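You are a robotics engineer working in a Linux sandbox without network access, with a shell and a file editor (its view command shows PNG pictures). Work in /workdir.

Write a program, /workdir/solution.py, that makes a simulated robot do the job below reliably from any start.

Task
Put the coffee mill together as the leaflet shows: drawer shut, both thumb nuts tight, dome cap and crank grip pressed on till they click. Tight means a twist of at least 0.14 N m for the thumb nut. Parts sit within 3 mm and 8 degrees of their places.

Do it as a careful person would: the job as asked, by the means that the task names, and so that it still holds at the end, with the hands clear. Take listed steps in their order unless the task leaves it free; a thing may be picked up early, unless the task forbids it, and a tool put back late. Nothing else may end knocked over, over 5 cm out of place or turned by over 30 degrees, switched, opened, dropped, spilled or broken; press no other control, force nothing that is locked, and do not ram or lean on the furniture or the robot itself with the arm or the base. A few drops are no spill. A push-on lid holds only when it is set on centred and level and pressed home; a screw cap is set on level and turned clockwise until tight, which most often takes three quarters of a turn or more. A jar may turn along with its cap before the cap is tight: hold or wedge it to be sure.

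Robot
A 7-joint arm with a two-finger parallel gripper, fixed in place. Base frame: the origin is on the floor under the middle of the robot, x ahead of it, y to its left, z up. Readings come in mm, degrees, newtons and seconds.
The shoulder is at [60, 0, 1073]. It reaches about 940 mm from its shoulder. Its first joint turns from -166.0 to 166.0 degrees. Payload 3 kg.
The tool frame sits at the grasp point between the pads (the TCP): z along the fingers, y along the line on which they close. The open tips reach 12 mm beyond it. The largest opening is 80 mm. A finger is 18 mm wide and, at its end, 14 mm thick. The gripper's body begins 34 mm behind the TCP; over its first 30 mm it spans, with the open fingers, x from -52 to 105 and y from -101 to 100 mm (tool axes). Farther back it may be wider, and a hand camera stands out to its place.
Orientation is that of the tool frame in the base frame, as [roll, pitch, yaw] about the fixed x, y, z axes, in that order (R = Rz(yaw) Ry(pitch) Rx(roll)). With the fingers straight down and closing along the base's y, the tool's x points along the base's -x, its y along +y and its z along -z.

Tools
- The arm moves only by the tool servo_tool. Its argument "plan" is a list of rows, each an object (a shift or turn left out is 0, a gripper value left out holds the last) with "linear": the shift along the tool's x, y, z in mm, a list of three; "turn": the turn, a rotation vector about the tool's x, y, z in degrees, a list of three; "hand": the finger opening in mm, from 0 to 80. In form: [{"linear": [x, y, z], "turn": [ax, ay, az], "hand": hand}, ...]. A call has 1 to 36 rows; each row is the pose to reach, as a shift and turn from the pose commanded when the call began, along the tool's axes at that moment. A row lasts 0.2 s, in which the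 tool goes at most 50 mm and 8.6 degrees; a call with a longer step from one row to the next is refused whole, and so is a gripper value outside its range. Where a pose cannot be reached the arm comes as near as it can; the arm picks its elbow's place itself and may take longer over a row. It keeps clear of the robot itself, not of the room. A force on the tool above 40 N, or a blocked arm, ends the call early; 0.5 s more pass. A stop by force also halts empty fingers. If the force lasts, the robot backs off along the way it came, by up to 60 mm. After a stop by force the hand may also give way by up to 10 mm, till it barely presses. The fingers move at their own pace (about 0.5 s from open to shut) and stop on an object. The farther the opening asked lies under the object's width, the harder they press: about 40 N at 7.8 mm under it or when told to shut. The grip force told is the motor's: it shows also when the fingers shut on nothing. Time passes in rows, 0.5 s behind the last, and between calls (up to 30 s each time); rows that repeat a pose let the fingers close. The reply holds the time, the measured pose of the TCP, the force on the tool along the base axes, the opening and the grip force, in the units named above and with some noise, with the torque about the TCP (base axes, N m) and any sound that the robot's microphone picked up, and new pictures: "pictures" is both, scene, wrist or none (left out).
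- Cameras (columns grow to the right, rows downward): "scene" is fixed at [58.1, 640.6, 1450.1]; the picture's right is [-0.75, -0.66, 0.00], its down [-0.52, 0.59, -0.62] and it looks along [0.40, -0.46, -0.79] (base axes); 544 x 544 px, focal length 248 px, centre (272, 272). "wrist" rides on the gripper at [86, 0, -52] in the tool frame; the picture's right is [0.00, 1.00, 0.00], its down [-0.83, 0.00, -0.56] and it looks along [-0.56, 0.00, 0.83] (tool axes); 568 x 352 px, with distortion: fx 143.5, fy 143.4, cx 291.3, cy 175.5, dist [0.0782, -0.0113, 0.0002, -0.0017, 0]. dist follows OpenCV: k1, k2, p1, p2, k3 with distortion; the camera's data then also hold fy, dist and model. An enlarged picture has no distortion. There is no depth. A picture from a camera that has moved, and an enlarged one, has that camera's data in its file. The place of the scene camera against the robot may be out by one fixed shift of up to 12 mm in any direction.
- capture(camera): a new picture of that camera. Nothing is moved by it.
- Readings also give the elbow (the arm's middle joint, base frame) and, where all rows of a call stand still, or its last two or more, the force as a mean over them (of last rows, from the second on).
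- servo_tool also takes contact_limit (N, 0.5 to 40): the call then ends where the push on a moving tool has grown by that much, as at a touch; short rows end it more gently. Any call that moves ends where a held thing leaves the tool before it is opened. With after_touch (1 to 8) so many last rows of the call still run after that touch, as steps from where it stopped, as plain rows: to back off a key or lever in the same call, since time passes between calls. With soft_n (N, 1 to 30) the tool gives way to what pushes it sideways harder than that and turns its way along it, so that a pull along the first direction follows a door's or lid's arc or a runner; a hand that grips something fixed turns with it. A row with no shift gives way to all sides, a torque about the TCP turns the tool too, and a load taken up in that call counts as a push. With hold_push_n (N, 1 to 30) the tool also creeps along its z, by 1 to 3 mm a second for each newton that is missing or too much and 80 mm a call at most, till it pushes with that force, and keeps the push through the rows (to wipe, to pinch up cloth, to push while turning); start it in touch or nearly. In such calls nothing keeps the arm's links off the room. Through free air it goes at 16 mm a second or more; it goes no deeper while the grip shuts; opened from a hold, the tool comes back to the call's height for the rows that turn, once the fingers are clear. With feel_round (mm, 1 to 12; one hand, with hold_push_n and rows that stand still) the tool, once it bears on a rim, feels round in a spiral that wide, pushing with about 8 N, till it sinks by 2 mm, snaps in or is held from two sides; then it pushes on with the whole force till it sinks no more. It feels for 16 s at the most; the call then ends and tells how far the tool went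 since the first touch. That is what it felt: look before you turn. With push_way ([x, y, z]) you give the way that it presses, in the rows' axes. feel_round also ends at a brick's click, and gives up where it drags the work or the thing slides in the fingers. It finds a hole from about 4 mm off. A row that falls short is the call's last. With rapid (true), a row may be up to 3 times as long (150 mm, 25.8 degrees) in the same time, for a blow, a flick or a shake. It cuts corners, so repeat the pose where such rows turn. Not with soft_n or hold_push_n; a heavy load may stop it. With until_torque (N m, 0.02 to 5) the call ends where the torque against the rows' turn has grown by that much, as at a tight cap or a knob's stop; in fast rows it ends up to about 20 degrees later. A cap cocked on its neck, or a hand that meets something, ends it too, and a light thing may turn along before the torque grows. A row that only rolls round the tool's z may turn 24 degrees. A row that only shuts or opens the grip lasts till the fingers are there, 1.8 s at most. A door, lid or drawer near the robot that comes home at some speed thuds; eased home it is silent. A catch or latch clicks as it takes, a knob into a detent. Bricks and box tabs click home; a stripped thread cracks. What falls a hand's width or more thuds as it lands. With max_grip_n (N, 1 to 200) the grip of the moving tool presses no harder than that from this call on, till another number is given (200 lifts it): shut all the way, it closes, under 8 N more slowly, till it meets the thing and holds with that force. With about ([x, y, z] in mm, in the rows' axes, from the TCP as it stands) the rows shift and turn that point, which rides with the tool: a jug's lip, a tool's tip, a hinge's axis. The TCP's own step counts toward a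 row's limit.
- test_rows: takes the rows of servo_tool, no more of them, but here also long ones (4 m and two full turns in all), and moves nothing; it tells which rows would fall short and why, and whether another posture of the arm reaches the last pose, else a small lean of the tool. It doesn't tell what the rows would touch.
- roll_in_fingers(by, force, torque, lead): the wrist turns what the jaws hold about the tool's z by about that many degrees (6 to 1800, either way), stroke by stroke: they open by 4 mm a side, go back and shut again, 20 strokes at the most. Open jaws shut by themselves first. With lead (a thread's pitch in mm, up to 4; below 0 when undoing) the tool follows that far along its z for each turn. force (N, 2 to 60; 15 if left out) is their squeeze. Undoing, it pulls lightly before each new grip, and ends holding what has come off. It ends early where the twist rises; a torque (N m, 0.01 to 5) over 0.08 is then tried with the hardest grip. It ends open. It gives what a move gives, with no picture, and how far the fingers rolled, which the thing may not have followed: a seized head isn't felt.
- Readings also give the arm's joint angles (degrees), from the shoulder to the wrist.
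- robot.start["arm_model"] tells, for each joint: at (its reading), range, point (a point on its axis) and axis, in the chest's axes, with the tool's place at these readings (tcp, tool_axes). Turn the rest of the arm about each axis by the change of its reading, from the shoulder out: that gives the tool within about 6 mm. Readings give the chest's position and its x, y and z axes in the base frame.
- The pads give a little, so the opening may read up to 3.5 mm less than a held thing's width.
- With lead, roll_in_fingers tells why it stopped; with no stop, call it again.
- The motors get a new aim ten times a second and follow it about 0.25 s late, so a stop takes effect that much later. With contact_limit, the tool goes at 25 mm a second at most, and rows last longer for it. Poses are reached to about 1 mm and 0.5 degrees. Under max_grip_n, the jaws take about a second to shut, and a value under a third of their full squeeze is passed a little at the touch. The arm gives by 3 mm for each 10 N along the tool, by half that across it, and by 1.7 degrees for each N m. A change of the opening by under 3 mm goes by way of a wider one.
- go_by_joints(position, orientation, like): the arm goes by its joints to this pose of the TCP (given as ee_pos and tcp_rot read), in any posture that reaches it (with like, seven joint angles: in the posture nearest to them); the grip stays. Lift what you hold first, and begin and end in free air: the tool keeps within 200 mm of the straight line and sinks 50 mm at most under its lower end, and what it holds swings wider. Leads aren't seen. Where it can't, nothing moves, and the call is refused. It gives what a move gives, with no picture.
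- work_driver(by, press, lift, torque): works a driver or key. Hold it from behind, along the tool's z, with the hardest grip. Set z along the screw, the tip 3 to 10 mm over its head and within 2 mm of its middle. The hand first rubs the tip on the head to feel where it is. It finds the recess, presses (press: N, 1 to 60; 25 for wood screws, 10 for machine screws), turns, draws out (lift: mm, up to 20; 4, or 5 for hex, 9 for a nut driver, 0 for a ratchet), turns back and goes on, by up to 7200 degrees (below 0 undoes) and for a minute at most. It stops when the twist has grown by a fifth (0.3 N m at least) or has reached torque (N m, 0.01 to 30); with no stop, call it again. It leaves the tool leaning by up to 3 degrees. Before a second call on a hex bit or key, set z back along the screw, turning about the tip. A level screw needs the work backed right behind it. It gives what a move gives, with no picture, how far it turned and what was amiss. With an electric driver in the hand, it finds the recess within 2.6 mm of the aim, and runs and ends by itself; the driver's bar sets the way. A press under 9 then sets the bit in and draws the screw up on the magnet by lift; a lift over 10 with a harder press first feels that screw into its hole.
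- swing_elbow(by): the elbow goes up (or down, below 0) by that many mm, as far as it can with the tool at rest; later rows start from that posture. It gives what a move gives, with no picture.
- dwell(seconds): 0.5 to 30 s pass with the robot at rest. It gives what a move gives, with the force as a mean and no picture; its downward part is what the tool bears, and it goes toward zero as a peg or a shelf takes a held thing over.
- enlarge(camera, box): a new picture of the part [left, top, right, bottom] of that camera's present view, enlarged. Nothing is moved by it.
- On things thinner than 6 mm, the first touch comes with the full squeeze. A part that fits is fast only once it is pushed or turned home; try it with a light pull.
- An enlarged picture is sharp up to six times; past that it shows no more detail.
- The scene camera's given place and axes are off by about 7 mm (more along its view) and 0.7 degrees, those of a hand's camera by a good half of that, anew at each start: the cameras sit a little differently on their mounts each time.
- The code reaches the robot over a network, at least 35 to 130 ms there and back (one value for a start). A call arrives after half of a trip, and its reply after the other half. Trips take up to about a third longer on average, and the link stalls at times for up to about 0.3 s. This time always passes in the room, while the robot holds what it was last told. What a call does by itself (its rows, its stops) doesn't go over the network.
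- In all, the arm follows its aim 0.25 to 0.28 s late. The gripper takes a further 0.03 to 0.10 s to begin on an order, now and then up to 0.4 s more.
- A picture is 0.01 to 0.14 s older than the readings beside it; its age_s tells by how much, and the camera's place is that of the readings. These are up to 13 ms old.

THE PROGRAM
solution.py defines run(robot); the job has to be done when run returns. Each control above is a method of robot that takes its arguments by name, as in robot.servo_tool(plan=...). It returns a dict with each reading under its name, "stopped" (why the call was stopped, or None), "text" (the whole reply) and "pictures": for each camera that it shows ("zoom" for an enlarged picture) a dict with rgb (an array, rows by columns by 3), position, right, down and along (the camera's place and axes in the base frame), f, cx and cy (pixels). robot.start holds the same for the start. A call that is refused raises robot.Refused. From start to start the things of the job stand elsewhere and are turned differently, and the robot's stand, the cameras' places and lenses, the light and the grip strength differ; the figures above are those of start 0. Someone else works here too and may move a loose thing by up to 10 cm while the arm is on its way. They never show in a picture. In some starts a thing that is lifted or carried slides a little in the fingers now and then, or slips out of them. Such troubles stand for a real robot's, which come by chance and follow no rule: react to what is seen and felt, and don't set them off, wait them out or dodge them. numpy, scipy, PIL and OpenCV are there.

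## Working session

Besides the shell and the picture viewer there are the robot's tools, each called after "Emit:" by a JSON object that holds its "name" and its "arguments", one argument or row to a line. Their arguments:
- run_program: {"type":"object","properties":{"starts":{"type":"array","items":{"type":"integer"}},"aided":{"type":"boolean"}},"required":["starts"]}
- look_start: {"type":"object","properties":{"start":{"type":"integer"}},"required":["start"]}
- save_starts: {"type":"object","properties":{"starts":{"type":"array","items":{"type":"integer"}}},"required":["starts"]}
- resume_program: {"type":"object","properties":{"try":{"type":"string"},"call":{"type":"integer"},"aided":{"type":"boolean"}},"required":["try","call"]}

Start 0 reads:
clock: 0.0
ee_pos: [438.7, 69.0, 1041.3]
tcp_rot: [-180.0, 0.0, 180.0]
ft_force: [0.0, -0.1, -0.1]
moment: [-0.02, -0.01, 0.01]
opening: 80.0
finger_force: 0.1
joint angles: [9.5, -26.7, 0.8, 150.3, 0.4, 56.4, 10.0]
elbow: [-6.2, -9.8, 1388.5]
chest position: [0.0, -0.2, 1073.1]
chest axes: [[1.0, 0.0, 0.0], [0.0, 1.0, 0.0], [0.0, 0.0, 1.0]]
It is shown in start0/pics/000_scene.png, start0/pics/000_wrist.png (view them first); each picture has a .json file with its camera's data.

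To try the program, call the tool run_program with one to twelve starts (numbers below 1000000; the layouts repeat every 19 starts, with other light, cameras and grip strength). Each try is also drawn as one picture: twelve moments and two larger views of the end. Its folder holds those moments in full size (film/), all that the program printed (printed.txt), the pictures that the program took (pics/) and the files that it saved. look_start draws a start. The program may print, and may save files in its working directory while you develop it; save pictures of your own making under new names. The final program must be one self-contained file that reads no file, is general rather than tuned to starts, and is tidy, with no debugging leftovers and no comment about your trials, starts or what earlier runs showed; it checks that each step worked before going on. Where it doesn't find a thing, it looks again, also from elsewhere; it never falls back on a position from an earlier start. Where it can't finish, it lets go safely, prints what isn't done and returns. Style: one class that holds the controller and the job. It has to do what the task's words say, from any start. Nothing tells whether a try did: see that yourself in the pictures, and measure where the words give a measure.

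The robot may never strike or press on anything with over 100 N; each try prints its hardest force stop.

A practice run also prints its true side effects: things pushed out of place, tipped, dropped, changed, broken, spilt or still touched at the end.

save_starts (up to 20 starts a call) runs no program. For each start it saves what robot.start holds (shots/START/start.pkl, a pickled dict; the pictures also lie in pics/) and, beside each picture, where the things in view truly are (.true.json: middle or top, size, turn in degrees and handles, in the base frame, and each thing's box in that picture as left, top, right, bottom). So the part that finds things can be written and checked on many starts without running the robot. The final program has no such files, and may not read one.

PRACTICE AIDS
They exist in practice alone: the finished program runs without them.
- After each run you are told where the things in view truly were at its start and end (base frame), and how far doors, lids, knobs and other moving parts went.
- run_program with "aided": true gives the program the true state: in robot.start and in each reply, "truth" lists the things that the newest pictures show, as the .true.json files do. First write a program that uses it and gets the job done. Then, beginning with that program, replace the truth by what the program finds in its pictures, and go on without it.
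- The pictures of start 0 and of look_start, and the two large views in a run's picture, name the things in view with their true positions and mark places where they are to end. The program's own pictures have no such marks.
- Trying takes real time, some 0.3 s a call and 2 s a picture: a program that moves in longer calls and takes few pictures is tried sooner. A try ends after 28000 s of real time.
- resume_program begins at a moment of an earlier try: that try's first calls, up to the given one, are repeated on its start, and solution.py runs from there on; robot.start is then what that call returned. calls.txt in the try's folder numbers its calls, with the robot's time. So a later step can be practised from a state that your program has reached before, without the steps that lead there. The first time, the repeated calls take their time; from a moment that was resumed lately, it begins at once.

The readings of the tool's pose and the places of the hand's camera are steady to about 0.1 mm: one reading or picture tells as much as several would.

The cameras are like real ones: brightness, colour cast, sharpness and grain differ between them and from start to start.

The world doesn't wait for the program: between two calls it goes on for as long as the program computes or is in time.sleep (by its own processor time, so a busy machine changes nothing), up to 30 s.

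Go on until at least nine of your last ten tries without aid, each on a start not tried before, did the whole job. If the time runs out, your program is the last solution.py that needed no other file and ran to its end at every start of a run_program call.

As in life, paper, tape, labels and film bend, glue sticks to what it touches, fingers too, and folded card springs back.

```bash
cd /workdir; ls -laR . | head -50; cat start0/pics/*.json; nproc; free -g; python3 -V
```

```text
.:
total 16
drwxr-xr-x  4 agent agent 4096 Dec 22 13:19 .
drwxr-xr-x 22 root  root  4096 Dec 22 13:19 ..
drwxr-xr-x  2 agent agent 4096 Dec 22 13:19 pics
drwxr-xr-x  3 agent agent 4096 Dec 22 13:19 start0

./pics:
total 8
drwxr-xr-x 2 agent agent 4096 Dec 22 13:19 .
drwxr-xr-x 4 agent agent 4096 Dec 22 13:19 ..

./start0:
total 12
drwxr-xr-x 3 agent agent 4096 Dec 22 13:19 .
drwxr-xr-x 4 agent agent 4096 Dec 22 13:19 ..
drwxr-xr-x 2 agent agent 4096 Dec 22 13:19 pics

./start0/pics:
total 696
drwxr-xr-x 2 agent agent   4096 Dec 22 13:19 .
drwxr-xr-x 3 agent agent   4096 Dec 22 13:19 ..
-rw-r--r-- 1 agent agent    196 Jan  1  1970 000_scene.json
-rw-r--r-- 1 agent agent 426015 Jan  1  1970 000_scene.png
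-rw-r--r-- 1 agent agent    270 Jan  1  1970 000_wrist.json
-rw-r--r-- 1 agent agent 265391 Jan  1  1970 000_wrist.png
{"position": [58.1, 640.6, 1450.1], "right": [-0.7542, -0.6567, 0.0], "down": [-0.5176, 0.5944, -0.6154], "along": [0.4041, -0.4641, -0.7882], "f": 248.3, "cx": 272.0, "cy": 272.0, "age_s": 0.071}{"position": [352.1, 69.2, 1094.0], "right": [-0.0003, 1.0, -0.001], "down": [0.827, 0.0008, 0.5622], "along": [0.5622, -0.0007, -0.827], "f": 143.5, "cx": 291.3, "cy": 175.5, "fy": 143.4, "dist": [0.0782, -0.0113, 0.0002, -0.0017, 0], "model": "radial", "age_s": 0.088}2
               total        used        free      shared  buff/cache   available
Mem:               3           0           3           0           0           3
Swap:              0           0           0
Python 3.13.15
```

View /workdir/start0/pics/000_scene.png

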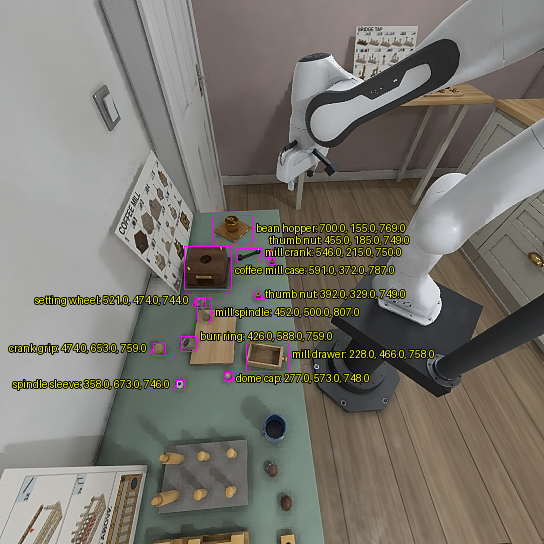

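View /workdir/start0/pics/000_wrist.png

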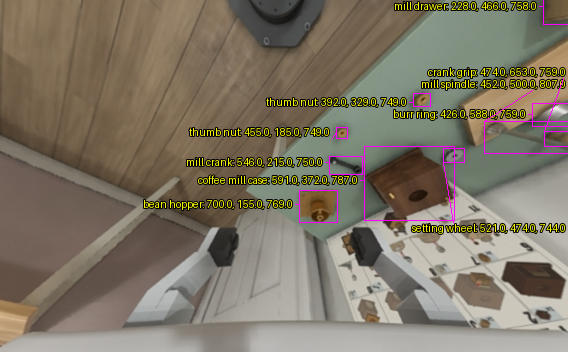

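Emit:
{"name": "save_starts", "arguments": {
  "starts": [0,1,2,3,4,5,6,7,8,9,10,11,12,13,14,15,16,17,18]
}}

```text
shots/0: start.pkl, pics/000_scene.true.json, pics/000_wrist.true.json
shots/1: start.pkl, pics/000_scene.true.json, pics/000_wrist.true.json
shots/2: start.pkl, pics/000_scene.true.json, pics/000_wrist.true.json
shots/3: start.pkl, pics/000_scene.true.json, pics/000_wrist.true.json
shots/4: start.pkl, pics/000_scene.true.json, pics/000_wrist.true.json
shots/5: start.pkl, pics/000_scene.true.json, pics/000_wrist.true.json
shots/6: start.pkl, pics/000_scene.true.json, pics/000_wrist.true.json
shots/7: start.pkl, pics/000_scene.true.json, pics/000_wrist.true.json
shots/8: start.pkl, pics/000_scene.true.json, pics/000_wrist.true.json
shots/9: start.pkl, pics/000_scene.true.json, pics/000_wrist.true.json
shots/10: start.pkl, pics/000_scene.true.json, pics/000_wrist.true.json
shots/11: start.pkl, pics/000_scene.true.json, pics/000_wrist.true.json
shots/12: start.pkl, pics/000_scene.true.json, pics/000_wrist.true.json
shots/13: start.pkl, pics/000_scene.true.json, pics/000_wrist.true.json
shots/14: start.pkl, pics/000_scene.true.json, pics/000_wrist.true.json
shots/15: start.pkl, pics/000_scene.true.json, pics/000_wrist.true.json
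shots/16: start.pkl, pics/000_scene.true.json, pics/000_wrist.true.json
shots/17: start.pkl, pics/000_scene.true.json, pics/000_wrist.true.json
shots/18: start.pkl, pics/000_scene.true.json, pics/000_wrist.true.json
```

```bash
cd /workdir; ls -la shots/0 shots/0/pics; cat shots/0/pics/000_scene.true.json; python3 -c "
import pickle
d=pickle.load(open('shots/0/start.pkl','rb'))
for k,v in d.items():
    if k=='pictures':
        for c,p in v.items(): print(c,{a:(b.shape if a=='rgb' else b) for a,b in p.items()})
    else: print(k,repr(v))
"; pip list 2>/dev/null
```

```text
shots/0:
total 1468
drwxr-xr-x  3 agent agent    4096 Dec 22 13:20 .
drwxr-xr-x 21 agent agent    4096 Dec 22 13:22 ..
drwxr-xr-x  2 agent agent    4096 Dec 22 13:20 pics
-rw-r--r--  1 agent agent 1490385 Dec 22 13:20 start.pkl

shots/0/pics:
total 676
drwxr-xr-x 2 agent agent   4096 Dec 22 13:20 .
drwxr-xr-x 3 agent agent   4096 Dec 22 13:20 ..
-rw-r--r-- 1 agent agent    196 Jan  1  1970 000_scene.json
-rw-r--r-- 1 agent agent 412143 Jan  1  1970 000_scene.png
-rw-r--r-- 1 agent agent   2069 Jan  1  1970 000_scene.true.json
-rw-r--r-- 1 agent agent    270 Jan  1  1970 000_wrist.json
-rw-r--r-- 1 agent agent 253004 Jan  1  1970 000_wrist.png
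-rw-r--r-- 1 agent agent   2008 Jan  1  1970 000_wrist.true.json
{"time_s": 0.0, "things": [{"name": "coffee mill case", "centre": [591.0, 372.0, 787.0], "size": [136.0, 136.0, 94.0], "yaw": -140.0, "tilt": 0, "foot_top_z": [740.0, 834.0], "box": [184, 246, 231, 289]}, {"name": "burr ring", "centre": [426.0, 588.0, 759.0], "size": [38.0, 38.0, 21.0], "yaw": 63.0, "tilt": 35, "foot_top_z": [736.0, 781.0], "box": [181, 336, 196, 351]}, {"name": "mill spindle", "centre": [452.0, 500.0, 807.0], "size": [24.0, 24.0, 124.0], "yaw": -47.0, "tilt": 0, "foot_top_z": [745.0, 869.0], "box": [197, 298, 211, 321]}, {"name": "bean hopper", "centre": [700.0, 155.0, 769.0], "size": [116.0, 116.0, 58.0], "yaw": 4.0, "tilt": 0, "foot_top_z": [740.0, 798.0], "box": [213, 215, 252, 243]}, {"name": "spindle sleeve", "centre": [358.0, 673.0, 746.0], "size": [18.0, 18.0, 12.0], "yaw": 65.0, "tilt": 0, "foot_top_z": [740.0, 752.0], "box": [176, 380, 184, 389]}, {"name": "setting wheel", "centre": [521.0, 474.0, 744.0], "size": [34.0, 34.0, 9.0], "yaw": -46.0, "tilt": 0, "foot_top_z": [740.0, 749.0], "box": [195, 297, 205, 307]}, {"name": "mill crank", "centre": [546.0, 215.0, 750.0], "size": [95.0, 20.0, 20.0], "yaw": -112.0, "tilt": 0, "foot_top_z": [740.0, 760.0], "box": [237, 248, 261, 261]}, {"name": "mill drawer", "centre": [228.0, 466.0, 758.0], "size": [57.0, 112.0, 36.0], "yaw": -58.0, "tilt": 0, "foot_top_z": [740.0, 776.0], "box": [246, 343, 288, 371]}, {"name": "thumb nut", "centre": [392.0, 329.0, 749.0], "size": [21.0, 21.0, 18.0], "yaw": -73.0, "tilt": 0, "foot_top_z": [740.0, 758.0], "box": [255, 291, 261, 298]}, {"name": "thumb nut", "centre": [455.0, 185.0, 749.0], "size": [21.0, 21.0, 18.0], "yaw": -44.0, "tilt": 0, "foot_top_z": [740.0, 758.0], "box": [269, 258, 275, 264]}, {"name":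 "dome cap", "centre": [277.0, 573.0, 748.0], "size": [19.0, 19.0, 17.0], "yaw": 17.0, "tilt": 0, "foot_top_z": [740.0, 757.0], "box": [225, 372, 232, 380]}, {"name": "crank grip", "centre": [474.0, 653.0, 759.0], "size": [27.0, 27.0, 39.0], "yaw": 35.0, "tilt": 0, "foot_top_z": [740.0, 779.0], "box": [153, 343, 165, 355]}]}stopped None
text 'clock: 0.0\nee_pos: [438.7, 69.0, 1041.3]\ntcp_rot: [-180.0, 0.0, 180.0]\nft_force: [0.0, -0.1, -0.1]\nmoment: [-0.02, -0.01, 0.01]\nopening: 80.0\nfinger_force: 0.1\njoint angles: [9.5, -26.7, 0.8, 150.3, 0.4, 56.4, 10.0]\nelbow: [-6.2, -9.8, 1388.5]\nchest position: [0.0, -0.2, 1073.1]\nchest axes: [[1.0, 0.0, 0.0], [0.0, 1.0, 0.0], [0.0, 0.0, 1.0]]'
clock 0.0
ee_pos [438.7, 69.0, 1041.3]
tcp_rot [-180.0, 0.0, 180.0]
ft_force [0.0, -0.1, -0.1]
moment [-0.02, -0.01, 0.01]
opening 80.0
finger_force 0.1
joint angles [9.5, -26.7, 0.8, 150.3, 0.4, 56.4, 10.0]
elbow [-6.2, -9.8, 1388.5]
chest position [0.0, -0.2, 1073.1]
chest axes [[1.0, 0.0, 0.0], [0.0, 1.0, 0.0], [0.0, 0.0, 1.0]]
scene {'position': array([  58.1,  640.6, 1450.1]), 'right': array([-0.7542, -0.6567,  0.    ]), 'down': array([-0.5176,  0.5944, -0.6154]), 'along': array([ 0.4041, -0.4641, -0.7882]), 'f': 248.3, 'cx': 272.0, 'cy': 272.0, 'age_s': 0.071, 'rgb': (544, 544, 3)}
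wrist {'position': array([ 352.1,   69.2, 1094. ]), 'right': array([-3.e-04,  1.e+00, -1.e-03]), 'down': array([8.270e-01, 8.000e-04, 5.622e-01]), 'along': array([ 5.622e-01, -7.000e-04, -8.270e-01]), 'f': 143.5, 'cx': 291.3, 'cy': 175.5, 'fy': 143.4, 'dist': array([ 0.0782, -0.0113,  0.0002, -0.0017,  0.    ]), 'model': 'radial', 'age_s': 0.088, 'rgb': (352, 568, 3)}
arm_model {'at': [9.54, -26.74, 0.76, 150.35, 0.41, 56.4, 9.98], 'range': [[-164.0, 164.0], [-99.0, 99.0], [-164.0, 164.0], [6.0, 174.0], [-164.0, 164.0], [-33.0, 179.0], [-209.0, 119.0]], 'point': [[60.0, 0.0, 0.0], [60.0, 0.0, 0.0], [-80.2, -23.6, 282.2], [-7.7, -10.3, 319.3], [352.1, 53.7, 175.4], [352.1, 53.7, 175.4], [438.7, 68.9, 68.4]], 'axis': [[0.0, 0.0, 1.0], [-0.1657, 0.9862, 0.0], [-0.4437, -0.0745, 0.8931], [-0.1773, 0.9841, -0.0059], [0.8202, 0.1444, -0.5536], [-0.1734, 0.9848, 0.0], [-0.0002, 0.0, -1.0]], 'slides': [False, False, False, False, False, False, False], 'tcp': [438.7, 68.9, -31.6], 'tool_axes': [[-1.0, -0.0001, 0.0002], [-0.0001, 1.0, 0.0], [-0.0002, 0.0, -1.0]]}
```

```bash
cd /workdir; python3 -c "
import numpy, scipy, cv2, PIL; print(numpy.__version__, scipy.__version__, cv2.__version__, PIL.__version__)
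import pkgutil; print([m.name for m in pkgutil.iter_modules() if 'site-packages' in str(m.module_finder)])
"; which gcc g++ cc clang
python3 - <<'E'
import json,pickle
from PIL import Image
for s in range(19):
    t=json.load(open(f'shots/{s}/pics/000_scene.true.json'))
    d=pickle.load(open(f'shots/{s}/start.pkl','rb'))
    print(s,d['ee_pos'],d['tcp_rot'],d['chest position'],d['pictures']['scene']['position'],d['pictures']['scene']['f'],d['pictures']['scene']['rgb'].shape,d['pictures']['wrist']['f'],d['pictures']['wrist']['rgb'].shape)
    for h in t['things']: print('   ',h['name'],h['centre'],h['size'],h['yaw'],h['tilt'],h['foot_top_z'],{k:v for k,v in h.items() if k not in('name','centre','size','yaw','tilt','foot_top_z','box')})
for k in range(0,19,6):
    im=Image.new('RGB',(544*3,544*2))
    for i,s in enumerate(range(k,min(19,k+6))):
        im.paste(Image.open(f'shots/{s}/pics/000_scene.png'),(544*(i%3),544*(i//3)))
    im.save(f'/tmp/m{k}.png')
E
```

```text
2.3.5 1.16.1 4.12.0 12.3.0
['OpenGL', 'PIL', 'absl', 'etils', 'fsspec', 'glfw', 'importlib_resources', 'mujoco', 'numpy', 'scipy', 'typing_extensions', 'zipp']
0 [438.7, 69.0, 1041.3] [-180.0, 0.0, 180.0] [0.0, -0.2, 1073.1] [  58.1  640.6 1450.1] 248.3 (544, 544, 3) 143.5 (352, 568, 3)
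    coffee mill case [591.0, 372.0, 787.0] [136.0, 136.0, 94.0] -140.0 0 [740.0, 834.0] {}
    burr ring [426.0, 588.0, 759.0] [38.0, 38.0, 21.0] 63.0 35 [736.0, 781.0] {}
    mill spindle [452.0, 500.0, 807.0] [24.0, 24.0, 124.0] -47.0 0 [745.0, 869.0] {}
    bean hopper [700.0, 155.0, 769.0] [116.0, 116.0, 58.0] 4.0 0 [740.0, 798.0] {}
    spindle sleeve [358.0, 673.0, 746.0] [18.0, 18.0, 12.0] 65.0 0 [740.0, 752.0] {}
    setting wheel [521.0, 474.0, 744.0] [34.0, 34.0, 9.0] -46.0 0 [740.0, 749.0] {}
    mill crank [546.0, 215.0, 750.0] [95.0, 20.0, 20.0] -112.0 0 [740.0, 760.0] {}
    mill drawer [228.0, 466.0, 758.0] [57.0, 112.0, 36.0] -58.0 0 [740.0, 776.0] {}
    thumb nut [392.0, 329.0, 749.0] [21.0, 21.0, 18.0] -73.0 0 [740.0, 758.0] {}
    thumb nut [455.0, 185.0, 749.0] [21.0, 21.0, 18.0] -44.0 0 [740.0, 758.0] {}
    dome cap [277.0, 573.0, 748.0] [19.0, 19.0, 17.0] 17.0 0 [740.0, 757.0] {}
    crank grip [474.0, 653.0, 759.0] [27.0, 27.0, 39.0] 35.0 0 [740.0, 779.0] {}
1 [452.1, 122.9, 1013.9] [180.0, 0.0, 180.0] [0.0, 0.0, 1073.0] [ 227.5  642.8 1448.7] 255.1 (544, 544, 3) 143.5 (352, 568, 3)
    coffee mill case [540.0, 352.0, 787.0] [136.0, 136.0, 94.0] -39.0 0 [740.0, 834.0] {}
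    burr ring [322.0, 628.0, 750.0] [38.0, 38.0, 21.0] -69.0 0 [740.0, 761.0] {}
    mill spindle [515.0, 523.0, 807.0] [24.0, 24.0, 124.0] -39.0 0 [745.0, 869.0] {}
    bean hopper [638.0, 194.0, 769.0] [116.0, 116.0, 58.0] 125.0 0 [740.0, 798.0] {}
    spindle sleeve [369.0, 210.0, 746.0] [18.0, 18.0, 12.0] 156.0 0 [740.0, 752.0] {}
    setting wheel [440.0, 543.0, 758.0] [34.0, 34.0, 9.0] -60.0 0 [754.0, 763.0] {}
    mill crank [436.0, 197.0, 750.0] [95.0, 20.0, 20.0] -120.0 0 [740.0, 760.0] {}
    mill drawer [226.0, 360.0, 758.0] [57.0, 112.0, 36.0] 37.0 0 [740.0, 776.0] {}
    thumb nut [360.0, 286.0, 749.0] [21.0, 21.0, 18.0] 33.0 0 [740.0, 758.0] {}
    thumb nut [372.0, 433.0, 749.0] [21.0, 21.0, 18.0] -163.0 0 [740.0, 758.0] {}
    dome cap [424.0, 279.0, 748.0] [19.0, 19.0, 17.0] 30.0 0 [740.0, 757.0] {}
    crank grip [312.0, 375.0, 759.0] [27.0, 27.0, 39.0] 22.0 0 [740.0, 779.0] {}
    leaflet [748.0, 359.0, 888.0] [420.0, 115.0, 296.0] -45.0 0 [740.0, 1036.0] {}
2 [379.2, 232.0, 1091.7] [-180.0, 0.0, -180.0] [-0.1, -0.0, 1073.0] [  61.9  647.1 1450. ] 225.4 (544, 544, 3) 143.5 (352, 568, 3)
    coffee mill case [616.0, 277.0, 787.0] [136.0, 136.0, 94.0] -45.0 0 [740.0, 834.0] {}
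    burr ring [336.0, 501.0, 750.0] [38.0, 38.0, 21.0] 106.0 0 [740.0, 761.0] {}
    mill spindle [529.0, 399.0, 807.0] [24.0, 24.0, 124.0] -47.0 0 [745.0, 869.0] {}
    bean hopper [669.0, 9.0, 769.0] [116.0, 116.0, 58.0] -2.0 0 [740.0, 798.0] {}
    spindle sleeve [377.0, 318.0, 746.0] [18.0, 18.0, 12.0] -50.0 0 [740.0, 752.0] {}
    setting wheel [312.0, 412.0, 744.0] [34.0, 34.0, 9.0] -175.0 0 [740.0, 749.0] {}
    mill crank [477.0, 218.0, 750.0] [95.0, 20.0, 20.0] 134.0 0 [740.0, 760.0] {}
    mill drawer [288.0, 301.0, 758.0] [57.0, 112.0, 36.0] -160.0 0 [740.0, 776.0] {}
    thumb nut [538.0, 79.0, 749.0] [21.0, 21.0, 18.0] 131.0 0 [740.0, 758.0] {}
    thumb nut [505.0, 134.0, 749.0] [21.0, 21.0, 18.0] -139.0 0 [740.0, 758.0] {}
    dome cap [380.0, 238.0, 748.0] [19.0, 19.0, 17.0] 36.0 0 [740.0, 757.0] {}
    crank grip [404.0, 162.0, 759.0] [27.0, 27.0, 39.0] 102.0 0 [740.0, 779.0] {}
    parts block [469.0, 419.0, 747.0] [170.0, 120.0, 14.0] -47.0 0 [740.0, 754.0] {}
3 [376.9, 12.0, 1083.0] [-180.0, 0.0, -180.0] [-0.2, 0.1, 1073.1] [ 229.5  491.1 1290.6] 203.6 (544, 544, 3) 143.5 (352, 568, 3)
    coffee mill case [712.0, 430.0, 787.0] [136.0, 136.0, 94.0] 110.0 0 [740.0, 834.0] {}
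    burr ring [543.0, 332.0, 750.0] [38.0, 38.0, 21.0] -82.0 0 [740.0, 761.0] {}
    mill spindle [616.0, 538.0, 807.0] [24.0, 24.0, 124.0] -51.0 0 [745.0, 869.0] {}
    bean hopper [839.0, 244.0, 769.0] [116.0, 116.0, 58.0] -139.0 0 [740.0, 798.0] {}
    spindle sleeve [678.0, 620.0, 746.0] [18.0, 18.0, 12.0] 82.0 0 [740.0, 752.0] {}
    setting wheel [433.0, 652.0, 744.0] [34.0, 34.0, 9.0] -170.0 0 [740.0, 749.0] {}
    mill crank [673.0, 250.0, 750.0] [95.0, 20.0, 20.0] 27.0 0 [740.0, 760.0] {}
    mill drawer [450.0, 398.0, 758.0] [57.0, 112.0, 36.0] -82.0 0 [740.0, 776.0] {}
    thumb nut [745.0, 207.0, 749.0] [21.0, 21.0, 18.0] 55.0 0 [740.0, 758.0] {}
    thumb nut [591.0, 369.0, 749.0] [21.0, 21.0, 18.0] 131.0 0 [740.0, 758.0] {}
    dome cap [563.0, 515.0, 762.0] [19.0, 19.0, 17.0] 75.0 0 [754.0, 771.0] {}
    crank grip [435.0, 509.0, 759.0] [27.0, 27.0, 39.0] -127.0 0 [740.0, 779.0] {}
4 [404.5, 181.5, 1093.6] [-180.0, 0.0, 180.0] [0.1, -0.2, 1073.0] [  60.4  497.3 1449. ] 242.4 (544, 544, 3) 143.5 (352, 568, 3)
    coffee mill case [648.0, 374.0, 787.0] [136.0, 136.0, 94.0] -48.0 0 [740.0, 834.0] {}
    burr ring [395.0, 592.0, 750.0] [38.0, 38.0, 21.0] 77.0 0 [740.0, 761.0] {}
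    mill spindle [571.0, 482.0, 807.0] [24.0, 24.0, 124.0] -36.0 0 [745.0, 869.0] {}
    bean hopper [794.0, 233.0, 769.0] [116.0, 116.0, 58.0] -117.0 0 [740.0, 798.0] {}
    spindle sleeve [342.0, 349.0, 746.0] [18.0, 18.0, 12.0] -106.0 0 [740.0, 752.0] {}
    setting wheel [538.0, 431.0, 758.0] [34.0, 34.0, 9.0] -102.0 0 [754.0, 763.0] {}
    mill crank [557.0, 156.0, 750.0] [95.0, 20.0, 20.0] 105.0 0 [740.0, 760.0] {}
    mill drawer [460.0, 302.0, 758.0] [57.0, 112.0, 36.0] -61.0 0 [740.0, 776.0] {}
    thumb nut [595.0, 258.0, 749.0] [21.0, 21.0, 18.0] 30.0 0 [740.0, 758.0] {}
    thumb nut [609.0, 93.0, 749.0] [21.0, 21.0, 18.0] 12.0 0 [740.0, 758.0] {}
    dome cap [517.0, 537.0, 762.0] [19.0, 19.0, 17.0] -141.0 0 [754.0, 771.0] {}
    crank grip [332.0, 543.0, 759.0] [27.0, 27.0, 39.0] -160.0 0 [740.0, 779.0] {}
5 [498.3, 34.1, 1018.6] [180.0, 0.0, 180.0] [-0.1, -0.1, 1072.9] [ 403.5  639.3 1449.2] 237.1 (544, 544, 3) 143.5 (352, 568, 3)
    coffee mill case [612.0, 333.0, 787.0] [136.0, 136.0, 94.0] 39.0 0 [740.0, 834.0] {}
    burr ring [493.0, 260.0, 750.0] [38.0, 38.0, 21.0] 168.0 0 [740.0, 761.0] {}
    mill spindle [471.0, 517.0, 807.0] [24.0, 24.0, 124.0] -34.0 0 [745.0, 869.0] {}
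    bean hopper [715.0, 175.0, 769.0] [116.0, 116.0, 58.0] -131.0 0 [740.0, 798.0] {}
    spindle sleeve [553.0, 613.0, 746.0] [18.0, 18.0, 12.0] 103.0 0 [740.0, 752.0] {}
    setting wheel [239.0, 464.0, 744.0] [34.0, 34.0, 9.0] -105.0 0 [740.0, 749.0] {}
    mill crank [544.0, 160.0, 750.0] [95.0, 20.0, 20.0] 152.0 0 [740.0, 760.0] {}
    mill drawer [316.0, 316.0, 758.0] [57.0, 112.0, 36.0] -4.0 0 [740.0, 776.0] {}
    thumb nut [500.0, 410.0, 749.0] [21.0, 21.0, 18.0] -163.0 0 [740.0, 758.0] {}
    thumb nut [402.0, 275.0, 749.0] [21.0, 21.0, 18.0] 104.0 0 [740.0, 758.0] {}
    dome cap [222.0, 522.0, 748.0] [19.0, 19.0, 17.0] -101.0 0 [740.0, 757.0] {}
    crank grip [195.0, 427.0, 759.0] [27.0, 27.0, 39.0] 180.0 0 [740.0, 779.0] {}
6 [378.6, -67.8, 1053.5] [-180.0, 0.0, -180.0] [-0.0, -0.2, 1072.9] [ 229.3  640.4 1290.9] 210.1 (544, 544, 3) 143.5 (352, 568, 3)
    coffee mill case [657.0, 332.0, 787.0] [136.0, 136.0, 94.0] 144.0 0 [740.0, 834.0] {}
    burr ring [366.0, 522.0, 750.0] [38.0, 38.0, 21.0] -99.0 0 [740.0, 761.0] {}
    mill spindle [648.0, 515.0, 807.0] [24.0, 24.0, 124.0] -37.0 0 [745.0, 869.0] {}
    bean hopper [852.0, 121.0, 769.0] [116.0, 116.0, 58.0] 96.0 0 [740.0, 798.0] {}
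    spindle sleeve [411.0, 411.0, 746.0] [18.0, 18.0, 12.0] -164.0 0 [740.0, 752.0] {}
    setting wheel [617.0, 655.0, 744.0] [34.0, 34.0, 9.0] 100.0 0 [740.0, 749.0] {}
    mill crank [659.0, 145.0, 750.0] [95.0, 20.0, 20.0] -92.0 0 [740.0, 760.0] {}
    mill drawer [460.0, 310.0, 758.0] [57.0, 112.0, 36.0] 39.0 0 [740.0, 776.0] {}
    thumb nut [777.0, 23.0, 749.0] [21.0, 21.0, 18.0] -30.0 0 [740.0, 758.0] {}
    thumb nut [577.0, 230.0, 749.0] [21.0, 21.0, 18.0] 67.0 0 [740.0, 758.0] {}
    dome cap [507.0, 557.0, 762.0] [19.0, 19.0, 17.0] 68.0 0 [754.0, 771.0] {}
    crank grip [470.0, 698.0, 759.0] [27.0, 27.0, 39.0] 42.0 0 [740.0, 779.0] {}
7 [490.6, 231.3, 1034.6] [180.0, 0.0, -180.0] [0.1, 0.0, 1073.0] [ 401.9  644.9 1446.6] 199.2 (544, 544, 3) 143.5 (352, 568, 3)
    coffee mill case [215.0, 618.0, 787.0] [136.0, 136.0, 94.0] -117.0 0 [740.0, 834.0] {}
    burr ring [-222.0, 638.0, 750.0] [38.0, 38.0, 21.0] 91.0 0 [740.0, 761.0] {}
    mill spindle [58.0, 675.0, 807.0] [24.0, 24.0, 124.0] -2.0 0 [745.0, 869.0] {}
    bean hopper [400.0, 579.0, 769.0] [116.0, 116.0, 58.0] 99.0 0 [740.0, 798.0] {}
    spindle sleeve [-99.0, 762.0, 746.0] [18.0, 18.0, 12.0] 138.0 0 [740.0, 752.0] {}
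    setting wheel [102.0, 403.0, 744.0] [34.0, 34.0, 9.0] -138.0 0 [740.0, 749.0] {}
    mill crank [227.0, 435.0, 750.0] [95.0, 20.0, 20.0] 145.0 0 [740.0, 760.0] {}
    mill drawer [42.0, 505.0, 758.0] [57.0, 112.0, 36.0] -159.0 0 [740.0, 776.0] {}
    thumb nut [380.0, 402.0, 749.0] [21.0, 21.0, 18.0] 145.0 0 [740.0, 758.0] {}
    thumb nut [385.0, 688.0, 749.0] [21.0, 21.0, 18.0] -43.0 0 [740.0, 758.0] {}
    dome cap [-8.0, 717.0, 748.0] [19.0, 19.0, 17.0] -107.0 0 [740.0, 757.0] {}
    crank grip [-89.0, 538.0, 759.0] [27.0, 27.0, 39.0] -133.0 0 [740.0, 779.0] {}
8 [407.5, 147.5, 1041.1] [-180.0, 0.0, 180.0] [-0.0, -0.0, 1073.1] [  58.8  496.5 1453.8] 202.8 (544, 544, 3) 143.5 (352, 568, 3)
    coffee mill case [446.0, 292.0, 787.0] [136.0, 136.0, 94.0] 129.0 0 [740.0, 834.0] {}
    burr ring [340.0, 665.0, 750.0] [38.0, 38.0, 21.0] -85.0 0 [740.0, 761.0] {}
    mill spindle [478.0, 552.0, 807.0] [24.0, 24.0, 124.0] -44.0 0 [745.0, 869.0] {}
    bean hopper [632.0, 180.0, 769.0] [116.0, 116.0, 58.0] -22.0 0 [740.0, 798.0] {}
    spindle sleeve [237.0, 502.0, 746.0] [18.0, 18.0, 12.0] -74.0 0 [740.0, 752.0] {}
    setting wheel [140.0, 594.0, 744.0] [34.0, 34.0, 9.0] 68.0 0 [740.0, 749.0] {}
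    mill crank [583.0, 344.0, 750.0] [95.0, 20.0, 20.0] -53.0 0 [740.0, 760.0] {}
    mill drawer [275.0, 385.0, 758.0] [57.0, 112.0, 36.0] 49.0 0 [740.0, 776.0] {}
    thumb nut [501.0, 136.0, 749.0] [21.0, 21.0, 18.0] -126.0 0 [740.0, 758.0] {}
    thumb nut [408.0, 153.0, 749.0] [21.0, 21.0, 18.0] 93.0 0 [740.0, 758.0] {}
    dome cap [497.0, 592.0, 748.0] [19.0, 19.0, 17.0] 160.0 0 [740.0, 757.0] {}
    crank grip [308.0, 459.0, 759.0] [27.0, 27.0, 39.0] -122.0 0 [740.0, 779.0] {}
    leaflet [712.0, 394.0, 888.0] [420.0, 115.0, 296.0] -45.0 0 [740.0, 1036.0] {}
9 [486.4, -16.2, 1079.5] [-180.0, 0.0, -180.0] [-0.0, -0.2, 1073.1] [ 398.1  639.2 1449.1] 228.2 (544, 544, 3) 143.5 (352, 568, 3)
    coffee mill case [516.0, 429.0, 787.0] [136.0, 136.0, 94.0] -61.0 0 [740.0, 834.0] {}
    burr ring [264.0, 534.0, 750.0] [38.0, 38.0, 21.0] 137.0 0 [740.0, 761.0] {}
    mill spindle [482.0, 606.0, 807.0] [24.0, 24.0, 124.0] -35.0 0 [745.0, 869.0] {}
    bean hopper [644.0, 290.0, 769.0] [116.0, 116.0, 58.0] 81.0 0 [740.0, 798.0] {}
    spindle sleeve [186.0, 497.0, 746.0] [18.0, 18.0, 12.0] 96.0 0 [740.0, 752.0] {}
    setting wheel [264.0, 666.0, 744.0] [34.0, 34.0, 9.0] 135.0 0 [740.0, 749.0] {}
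    mill crank [444.0, 290.0, 750.0] [95.0, 20.0, 20.0] 49.0 0 [740.0, 760.0] {}
    mill drawer [306.0, 407.0, 758.0] [57.0, 112.0, 36.0] -123.0 0 [740.0, 776.0] {}
    thumb nut [558.0, 209.0, 749.0] [21.0, 21.0, 18.0] -50.0 0 [740.0, 758.0] {}
    thumb nut [411.0, 340.0, 749.0] [21.0, 21.0, 18.0] 173.0 0 [740.0, 758.0] {}
    dome cap [321.0, 592.0, 748.0] [19.0, 19.0, 17.0] 82.0 0 [740.0, 757.0] {}
    crank grip [347.0, 525.0, 759.0] [27.0, 27.0, 39.0] -66.0 0 [740.0, 779.0] {}
10 [279.7, 431.3, 1037.5] [180.0, 0.0, -180.0] [0.0, 0.0, 1073.0] [ 400.2 -481.8 1457.3] 217.6 (544, 544, 3) 143.5 (352, 568, 3)
    coffee mill case [566.0, 304.0, 787.0] [136.0, 136.0, 94.0] -45.0 0 [740.0, 834.0] {}
    burr ring [466.0, 361.0, 757.0] [38.0, 38.0, 21.0] -149.0 25 [738.0, 776.0] {}
    mill spindle [474.0, 438.0, 807.0] [24.0, 24.0, 124.0] -45.0 0 [745.0, 869.0] {}
    bean hopper [694.0, 184.0, 769.0] [116.0, 116.0, 58.0] 29.0 0 [740.0, 798.0] {}
    spindle sleeve [370.0, 572.0, 746.0] [18.0, 18.0, 12.0] 162.0 0 [740.0, 752.0] {}
    setting wheel [420.0, 157.0, 744.0] [34.0, 34.0, 9.0] -54.0 0 [740.0, 749.0] {}
    mill crank [549.0, 108.0, 750.0] [95.0, 20.0, 20.0] 14.0 0 [740.0, 760.0] {}
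    mill drawer [245.0, 532.0, 758.0] [57.0, 112.0, 36.0] -20.0 0 [740.0, 776.0] {}
    thumb nut [328.0, 397.0, 749.0] [21.0, 21.0, 18.0] -177.0 0 [740.0, 758.0] {}
    thumb nut [598.0, 35.0, 749.0] [21.0, 21.0, 18.0] -76.0 0 [740.0, 758.0] {}
    dome cap [210.0, 323.0, 748.0] [19.0, 19.0, 17.0] -86.0 0 [740.0, 757.0] {}
    crank grip [288.0, 333.0, 759.0] [27.0, 27.0, 39.0] 14.0 0 [740.0, 779.0] {}
    parts block [414.0, 456.0, 747.0] [170.0, 120.0, 14.0] -45.0 0 [740.0, 754.0] {}
    spoon pot [99.0, 516.0, 782.0] [50.0, 50.0, 85.0] -45.0 0 [740.0, 825.0] {}
    cup peg [138.0, 612.0, 787.0] [17.0, 17.0, 76.0] -45.0 0 [749.0, 825.0] {}
    cup peg [180.0, 654.0, 787.0] [17.0, 17.0, 76.0] -45.0 0 [749.0, 825.0] {}
11 [436.5, 160.5, 1051.5] [-180.0, 0.0, 180.0] [-0.0, 0.1, 1073.1] [  56.5  639.1 1295.9] 196.7 (544, 544, 3) 143.5 (352, 568, 3)
    coffee mill case [437.0, 341.0, 787.0] [136.0, 136.0, 94.0] -77.0 0 [740.0, 834.0] {}
    burr ring [466.0, 568.0, 750.0] [38.0, 38.0, 21.0] 100.0 0 [740.0, 761.0] {}
    mill spindle [403.0, 509.0, 807.0] [24.0, 24.0, 124.0] -45.0 0 [745.0, 869.0] {}
    bean hopper [623.0, 276.0, 769.0] [116.0, 116.0, 58.0] -42.0 0 [740.0, 798.0] {}
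    spindle sleeve [271.0, 414.0, 746.0] [18.0, 18.0, 12.0] -128.0 0 [740.0, 752.0] {}
    setting wheel [379.0, 673.0, 744.0] [34.0, 34.0, 9.0] -86.0 0 [740.0, 749.0] {}
    mill crank [557.0, 125.0, 750.0] [95.0, 20.0, 20.0] 18.0 0 [740.0, 760.0] {}
    mill drawer [150.0, 567.0, 758.0] [57.0, 112.0, 36.0] -17.0 0 [740.0, 776.0] {}
    thumb nut [525.0, 27.0, 749.0] [21.0, 21.0, 18.0] -56.0 0 [740.0, 758.0] {}
    thumb nut [637.0, 76.0, 749.0] [21.0, 21.0, 18.0] -5.0 0 [740.0, 758.0] {}
    dome cap [334.0, 535.0, 762.0] [19.0, 19.0, 17.0] -60.0 0 [754.0, 771.0] {}
    crank grip [262.0, 353.0, 759.0] [27.0, 27.0, 39.0] -89.0 0 [740.0, 779.0] {}
    leaflet [714.0, 391.0, 888.0] [420.0, 115.0, 296.0] -43.0 0 [740.0, 1036.0] {}
12 [427.5, -152.0, 1086.1] [180.0, 0.0, -180.0] [-0.0, -0.1, 1072.9] [  56.9 -633.4 1295.9] 229.9 (544, 544, 3) 143.5 (352, 568, 3)
    coffee mill case [548.0, 345.0, 787.0] [136.0, 136.0, 94.0] 130.0 0 [740.0, 834.0] {}
    burr ring [221.0, 370.0, 750.0] [38.0, 38.0, 21.0] 81.0 0 [740.0, 761.0] {}
    mill spindle [441.0, 472.0, 807.0] [24.0, 24.0, 124.0] -57.0 0 [745.0, 869.0] {}
    bean hopper [667.0, 225.0, 769.0] [116.0, 116.0, 58.0] -123.0 0 [740.0, 798.0] {}
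    mill crank [559.0, 151.0, 750.0] [95.0, 20.0, 20.0] -76.0 0 [740.0, 760.0] {}
    mill drawer [403.0, 243.0, 758.0] [57.0, 112.0, 36.0] 140.0 0 [740.0, 776.0] {}
    thumb nut [357.0, 337.0, 749.0] [21.0, 21.0, 18.0] -133.0 0 [740.0, 758.0] {}
    thumb nut [580.0, 47.0, 749.0] [21.0, 21.0, 18.0] -36.0 0 [740.0, 758.0] {}
    dome cap [307.0, 419.0, 748.0] [19.0, 19.0, 17.0] -60.0 0 [740.0, 757.0] {}
13 [440.5, 223.8, 1058.8] [180.0, 0.0, -180.0] [-0.1, 0.0, 1072.8] [  59.8  496.5 1448.8] 267.9 (544, 544, 3) 143.5 (352, 568, 3)
    coffee mill case [479.0, 488.0, 787.0] [136.0, 136.0, 94.0] 141.0 0 [740.0, 834.0] {}
    burr ring [263.0, 737.0, 750.0] [38.0, 38.0, 21.0] -64.0 0 [740.0, 761.0] {}
    mill spindle [399.0, 584.0, 807.0] [24.0, 24.0, 124.0] -50.0 0 [745.0, 869.0] {}
    bean hopper [676.0, 289.0, 769.0] [116.0, 116.0, 58.0] 168.0 0 [740.0, 798.0] {}
    spindle sleeve [422.0, 699.0, 746.0] [18.0, 18.0, 12.0] -41.0 0 [740.0, 752.0] {}
    setting wheel [347.0, 779.0, 744.0] [34.0, 34.0, 9.0] 166.0 0 [740.0, 749.0] {}
    mill crank [515.0, 244.0, 750.0] [95.0, 20.0, 20.0] -66.0 0 [740.0, 760.0] {}
    mill drawer [279.0, 430.0, 758.0] [57.0, 112.0, 36.0] 153.0 0 [740.0, 776.0] {}
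    thumb nut [488.0, 334.0, 749.0] [21.0, 21.0, 18.0] 86.0 0 [740.0, 758.0] {}
    thumb nut [451.0, 365.0, 749.0] [21.0, 21.0, 18.0] -129.0 0 [740.0, 758.0] {}
    dome cap [155.0, 617.0, 748.0] [19.0, 19.0, 17.0] -4.0 0 [740.0, 757.0] {}
    crank grip [177.0, 546.0, 759.0] [27.0, 27.0, 39.0] -103.0 0 [740.0, 779.0] {}
    leaflet [712.0, 472.0, 888.0] [420.0, 115.0, 296.0] -45.0 0 [740.0, 1036.0] {}
14 [441.0, -227.5, 1015.0] [-180.0, 0.0, 180.0] [0.1, 0.2, 1073.1] [ 228.7  639.5 1291.2] 215.8 (544, 544, 3) 143.5 (352, 568, 3)
    coffee mill case [588.0, 247.0, 787.0] [136.0, 136.0, 94.0] 177.0 0 [740.0, 834.0] {}
    burr ring [420.0, 525.0, 759.0] [38.0, 38.0, 21.0] -170.0 38 [734.0, 784.0] {}
    mill spindle [580.0, 474.0, 807.0] [24.0, 24.0, 124.0] -45.0 0 [745.0, 869.0] {}
    bean hopper [800.0, 147.0, 769.0] [116.0, 116.0, 58.0] 127.0 0 [740.0, 798.0] {}
    spindle sleeve [330.0, 584.0, 746.0] [18.0, 18.0, 12.0] 126.0 0 [740.0, 752.0] {}
    setting wheel [654.0, 566.0, 744.0] [34.0, 34.0, 9.0] -138.0 0 [740.0, 749.0] {}
    mill crank [783.0, 313.0, 750.0] [95.0, 20.0, 20.0] 173.0 0 [740.0, 760.0] {}
    mill drawer [455.0, 359.0, 758.0] [57.0, 112.0, 36.0] -160.0 0 [740.0, 776.0] {}
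    thumb nut [431.0, 273.0, 749.0] [21.0, 21.0, 18.0] 139.0 0 [740.0, 758.0] {}
    thumb nut [720.0, 56.0, 749.0] [21.0, 21.0, 18.0] -132.0 0 [740.0, 758.0] {}
    crank grip [619.0, 414.0, 759.0] [27.0, 27.0, 39.0] -77.0 0 [740.0, 779.0] {}
15 [424.7, 174.9, 1084.1] [-180.0, 0.0, -180.0] [0.2, -0.3, 1072.9] [ 402.6  491.9 1447.7] 245.8 (544, 544, 3) 143.5 (352, 568, 3)
    coffee mill case [529.0, 263.0, 787.0] [136.0, 136.0, 94.0] 56.0 0 [740.0, 834.0] {}
    burr ring [578.0, 386.0, 750.0] [38.0, 38.0, 21.0] -159.0 0 [740.0, 761.0] {}
    mill spindle [473.0, 487.0, 807.0] [24.0, 24.0, 124.0] -58.0 0 [745.0, 869.0] {}
    bean hopper [687.0, 59.0, 769.0] [116.0, 116.0, 58.0] -36.0 0 [740.0, 798.0] {}
    spindle sleeve [500.0, 533.0, 746.0] [18.0, 18.0, 12.0] -24.0 0 [740.0, 752.0] {}
    setting wheel [332.0, 435.0, 744.0] [34.0, 34.0, 9.0] 28.0 0 [740.0, 749.0] {}
    mill crank [381.0, 214.0, 750.0] [95.0, 20.0, 20.0] -92.0 0 [740.0, 760.0] {}
    mill drawer [312.0, 319.0, 758.0] [57.0, 112.0, 36.0] -39.0 0 [740.0, 776.0] {}
    thumb nut [568.0, 98.0, 749.0] [21.0, 21.0, 18.0] -122.0 0 [740.0, 758.0] {}
    thumb nut [572.0, 4.0, 749.0] [21.0, 21.0, 18.0] -138.0 0 [740.0, 758.0] {}
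    dome cap [354.0, 536.0, 762.0] [19.0, 19.0, 17.0] -45.0 0 [754.0, 771.0] {}
    crank grip [212.0, 370.0, 759.0] [27.0, 27.0, 39.0] -46.0 0 [740.0, 779.0] {}
    leaflet [776.0, 336.0, 888.0] [420.0, 115.0, 296.0] -46.0 0 [740.0, 1036.0] {}
16 [435.8, -154.2, 1053.7] [-180.0, 0.0, 180.0] [0.1, 0.1, 1072.9] [ 229.9  491.8 1290.4] 198.7 (544, 544, 3) 143.5 (352, 568, 3)
    coffee mill case [662.0, 283.0, 787.0] [136.0, 136.0, 94.0] -63.0 0 [740.0, 834.0] {}
    burr ring [611.0, 509.0, 750.0] [38.0, 38.0, 21.0] -108.0 0 [740.0, 761.0] {}
    mill spindle [540.0, 455.0, 807.0] [24.0, 24.0, 124.0] -41.0 0 [745.0, 869.0] {}
    bean hopper [781.0, 154.0, 769.0] [116.0, 116.0, 58.0] 121.0 0 [740.0, 798.0] {}
    spindle sleeve [342.0, 327.0, 746.0] [18.0, 18.0, 12.0] 56.0 0 [740.0, 752.0] {}
    setting wheel [474.0, 436.0, 758.0] [34.0, 34.0, 9.0] -175.0 0 [754.0, 763.0] {}
    mill crank [683.0, 32.0, 750.0] [95.0, 20.0, 20.0] -144.0 0 [740.0, 760.0] {}
    mill drawer [282.0, 427.0, 758.0] [57.0, 112.0, 36.0] -93.0 0 [740.0, 776.0] {}
    thumb nut [464.0, 169.0, 749.0] [21.0, 21.0, 18.0] -179.0 0 [740.0, 758.0] {}
    thumb nut [565.0, 165.0, 749.0] [21.0, 21.0, 18.0] -60.0 0 [740.0, 758.0] {}
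    dome cap [598.0, 426.0, 748.0] [19.0, 19.0, 17.0] -48.0 0 [740.0, 757.0] {}
    crank grip [538.0, 616.0, 759.0] [27.0, 27.0, 39.0] 44.0 0 [740.0, 779.0] {}
17 [231.2, 367.1, 1024.0] [180.0, 0.0, -180.0] [0.1, 0.1, 1072.8] [ 399.5  642.8 1447.2] 207.8 (544, 544, 3) 143.5 (352, 568, 3)
    coffee mill case [633.0, 376.0, 787.0] [136.0, 136.0, 94.0] 41.0 0 [740.0, 834.0] {}
    burr ring [388.0, 312.0, 750.0] [38.0, 38.0, 21.0] -116.0 0 [740.0, 761.0] {}
    mill spindle [553.0, 608.0, 807.0] [24.0, 24.0, 124.0] -27.0 0 [745.0, 869.0] {}
    bean hopper [753.0, 251.0, 769.0] [116.0, 116.0, 58.0] 137.0 0 [740.0, 798.0] {}
    spindle sleeve [486.0, 333.0, 746.0] [18.0, 18.0, 12.0] -86.0 0 [740.0, 752.0] {}
    setting wheel [532.0, 447.0, 744.0] [34.0, 34.0, 9.0] -180.0 0 [740.0, 749.0] {}
    mill crank [672.0, 114.0, 750.0] [95.0, 20.0, 20.0] 54.0 0 [740.0, 760.0] {}
    mill drawer [360.0, 395.0, 758.0] [57.0, 112.0, 36.0] -45.0 0 [740.0, 776.0] {}
    thumb nut [572.0, 252.0, 749.0] [21.0, 21.0, 18.0] 169.0 0 [740.0, 758.0] {}
    thumb nut [452.0, 291.0, 749.0] [21.0, 21.0, 18.0] 106.0 0 [740.0, 758.0] {}
    dome cap [428.0, 360.0, 748.0] [19.0, 19.0, 17.0] -122.0 0 [740.0, 757.0] {}
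    crank grip [292.0, 497.0, 759.0] [27.0, 27.0, 39.0] -164.0 0 [740.0, 779.0] {}
    spoon pot [134.0, 622.0, 782.0] [50.0, 50.0, 85.0] -45.0 0 [740.0, 825.0] {}
    cup peg [173.0, 718.0, 787.0] [17.0, 17.0, 76.0] -45.0 0 [749.0, 825.0] {}
    post knob [89.0, 682.0, 751.0] [24.0, 24.0, 22.0] -45.0 0 [740.0, 762.0] {}
    parts block [491.0, 606.0, 747.0] [170.0, 120.0, 14.0] -27.0 0 [740.0, 754.0] {}
18 [429.2, 339.6, 1108.2] [-180.0, 0.0, -180.0] [0.1, 0.1, 1073.0] [  61.9  640.8 1292.5] 237.1 (544, 544, 3) 143.5 (352, 568, 3)
    coffee mill case [498.0, 408.0, 787.0] [136.0, 136.0, 94.0] 32.0 0 [740.0, 834.0] {}
    burr ring [467.0, 617.0, 750.0] [38.0, 38.0, 21.0] -60.0 0 [740.0, 761.0] {}
    mill spindle [449.0, 539.0, 807.0] [24.0, 24.0, 124.0] -45.0 0 [745.0, 869.0] {}
    bean hopper [683.0, 227.0, 769.0] [116.0, 116.0, 58.0] 49.0 0 [740.0, 798.0] {}
    spindle sleeve [258.0, 512.0, 746.0] [18.0, 18.0, 12.0] 58.0 0 [740.0, 752.0] {}
    setting wheel [294.0, 659.0, 744.0] [34.0, 34.0, 9.0] 115.0 0 [740.0, 749.0] {}
    mill crank [516.0, 210.0, 750.0] [95.0, 20.0, 20.0] -2.0 0 [740.0, 760.0] {}
    mill drawer [319.0, 313.0, 758.0] [57.0, 112.0, 36.0] -135.0 0 [740.0, 776.0] {}
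    thumb nut [448.0, 248.0, 749.0] [21.0, 21.0, 18.0] 39.0 0 [740.0, 758.0] {}
    thumb nut [348.0, 420.0, 749.0] [21.0, 21.0, 18.0] -26.0 0 [740.0, 758.0] {}
    dome cap [281.0, 478.0, 748.0] [19.0, 19.0, 17.0] 33.0 0 [740.0, 757.0] {}
    crank grip [221.0, 472.0, 759.0] [27.0, 27.0, 39.0] -77.0 0 [740.0, 779.0] {}
    leaflet [732.0, 443.0, 888.0] [420.0, 115.0, 296.0] -48.0 0 [740.0, 1036.0] {}
    parts block [388.0, 557.0, 747.0] [170.0, 120.0, 14.0] -45.0 0 [740.0, 754.0] {}which: no gcc in (/usr/local/sbin:/usr/local/bin:/usr/sbin:/usr/bin:/sbin:/bin)
which: no g++ in (/usr/local/sbin:/usr/local/bin:/usr/sbin:/usr/bin:/sbin:/bin)
which: no cc in (/usr/local/sbin:/usr/local/bin:/usr/sbin:/usr/bin:/sbin:/bin)
which: no clang in (/usr/local/sbin:/usr/local/bin:/usr/sbin:/usr/bin:/sbin:/bin)
```

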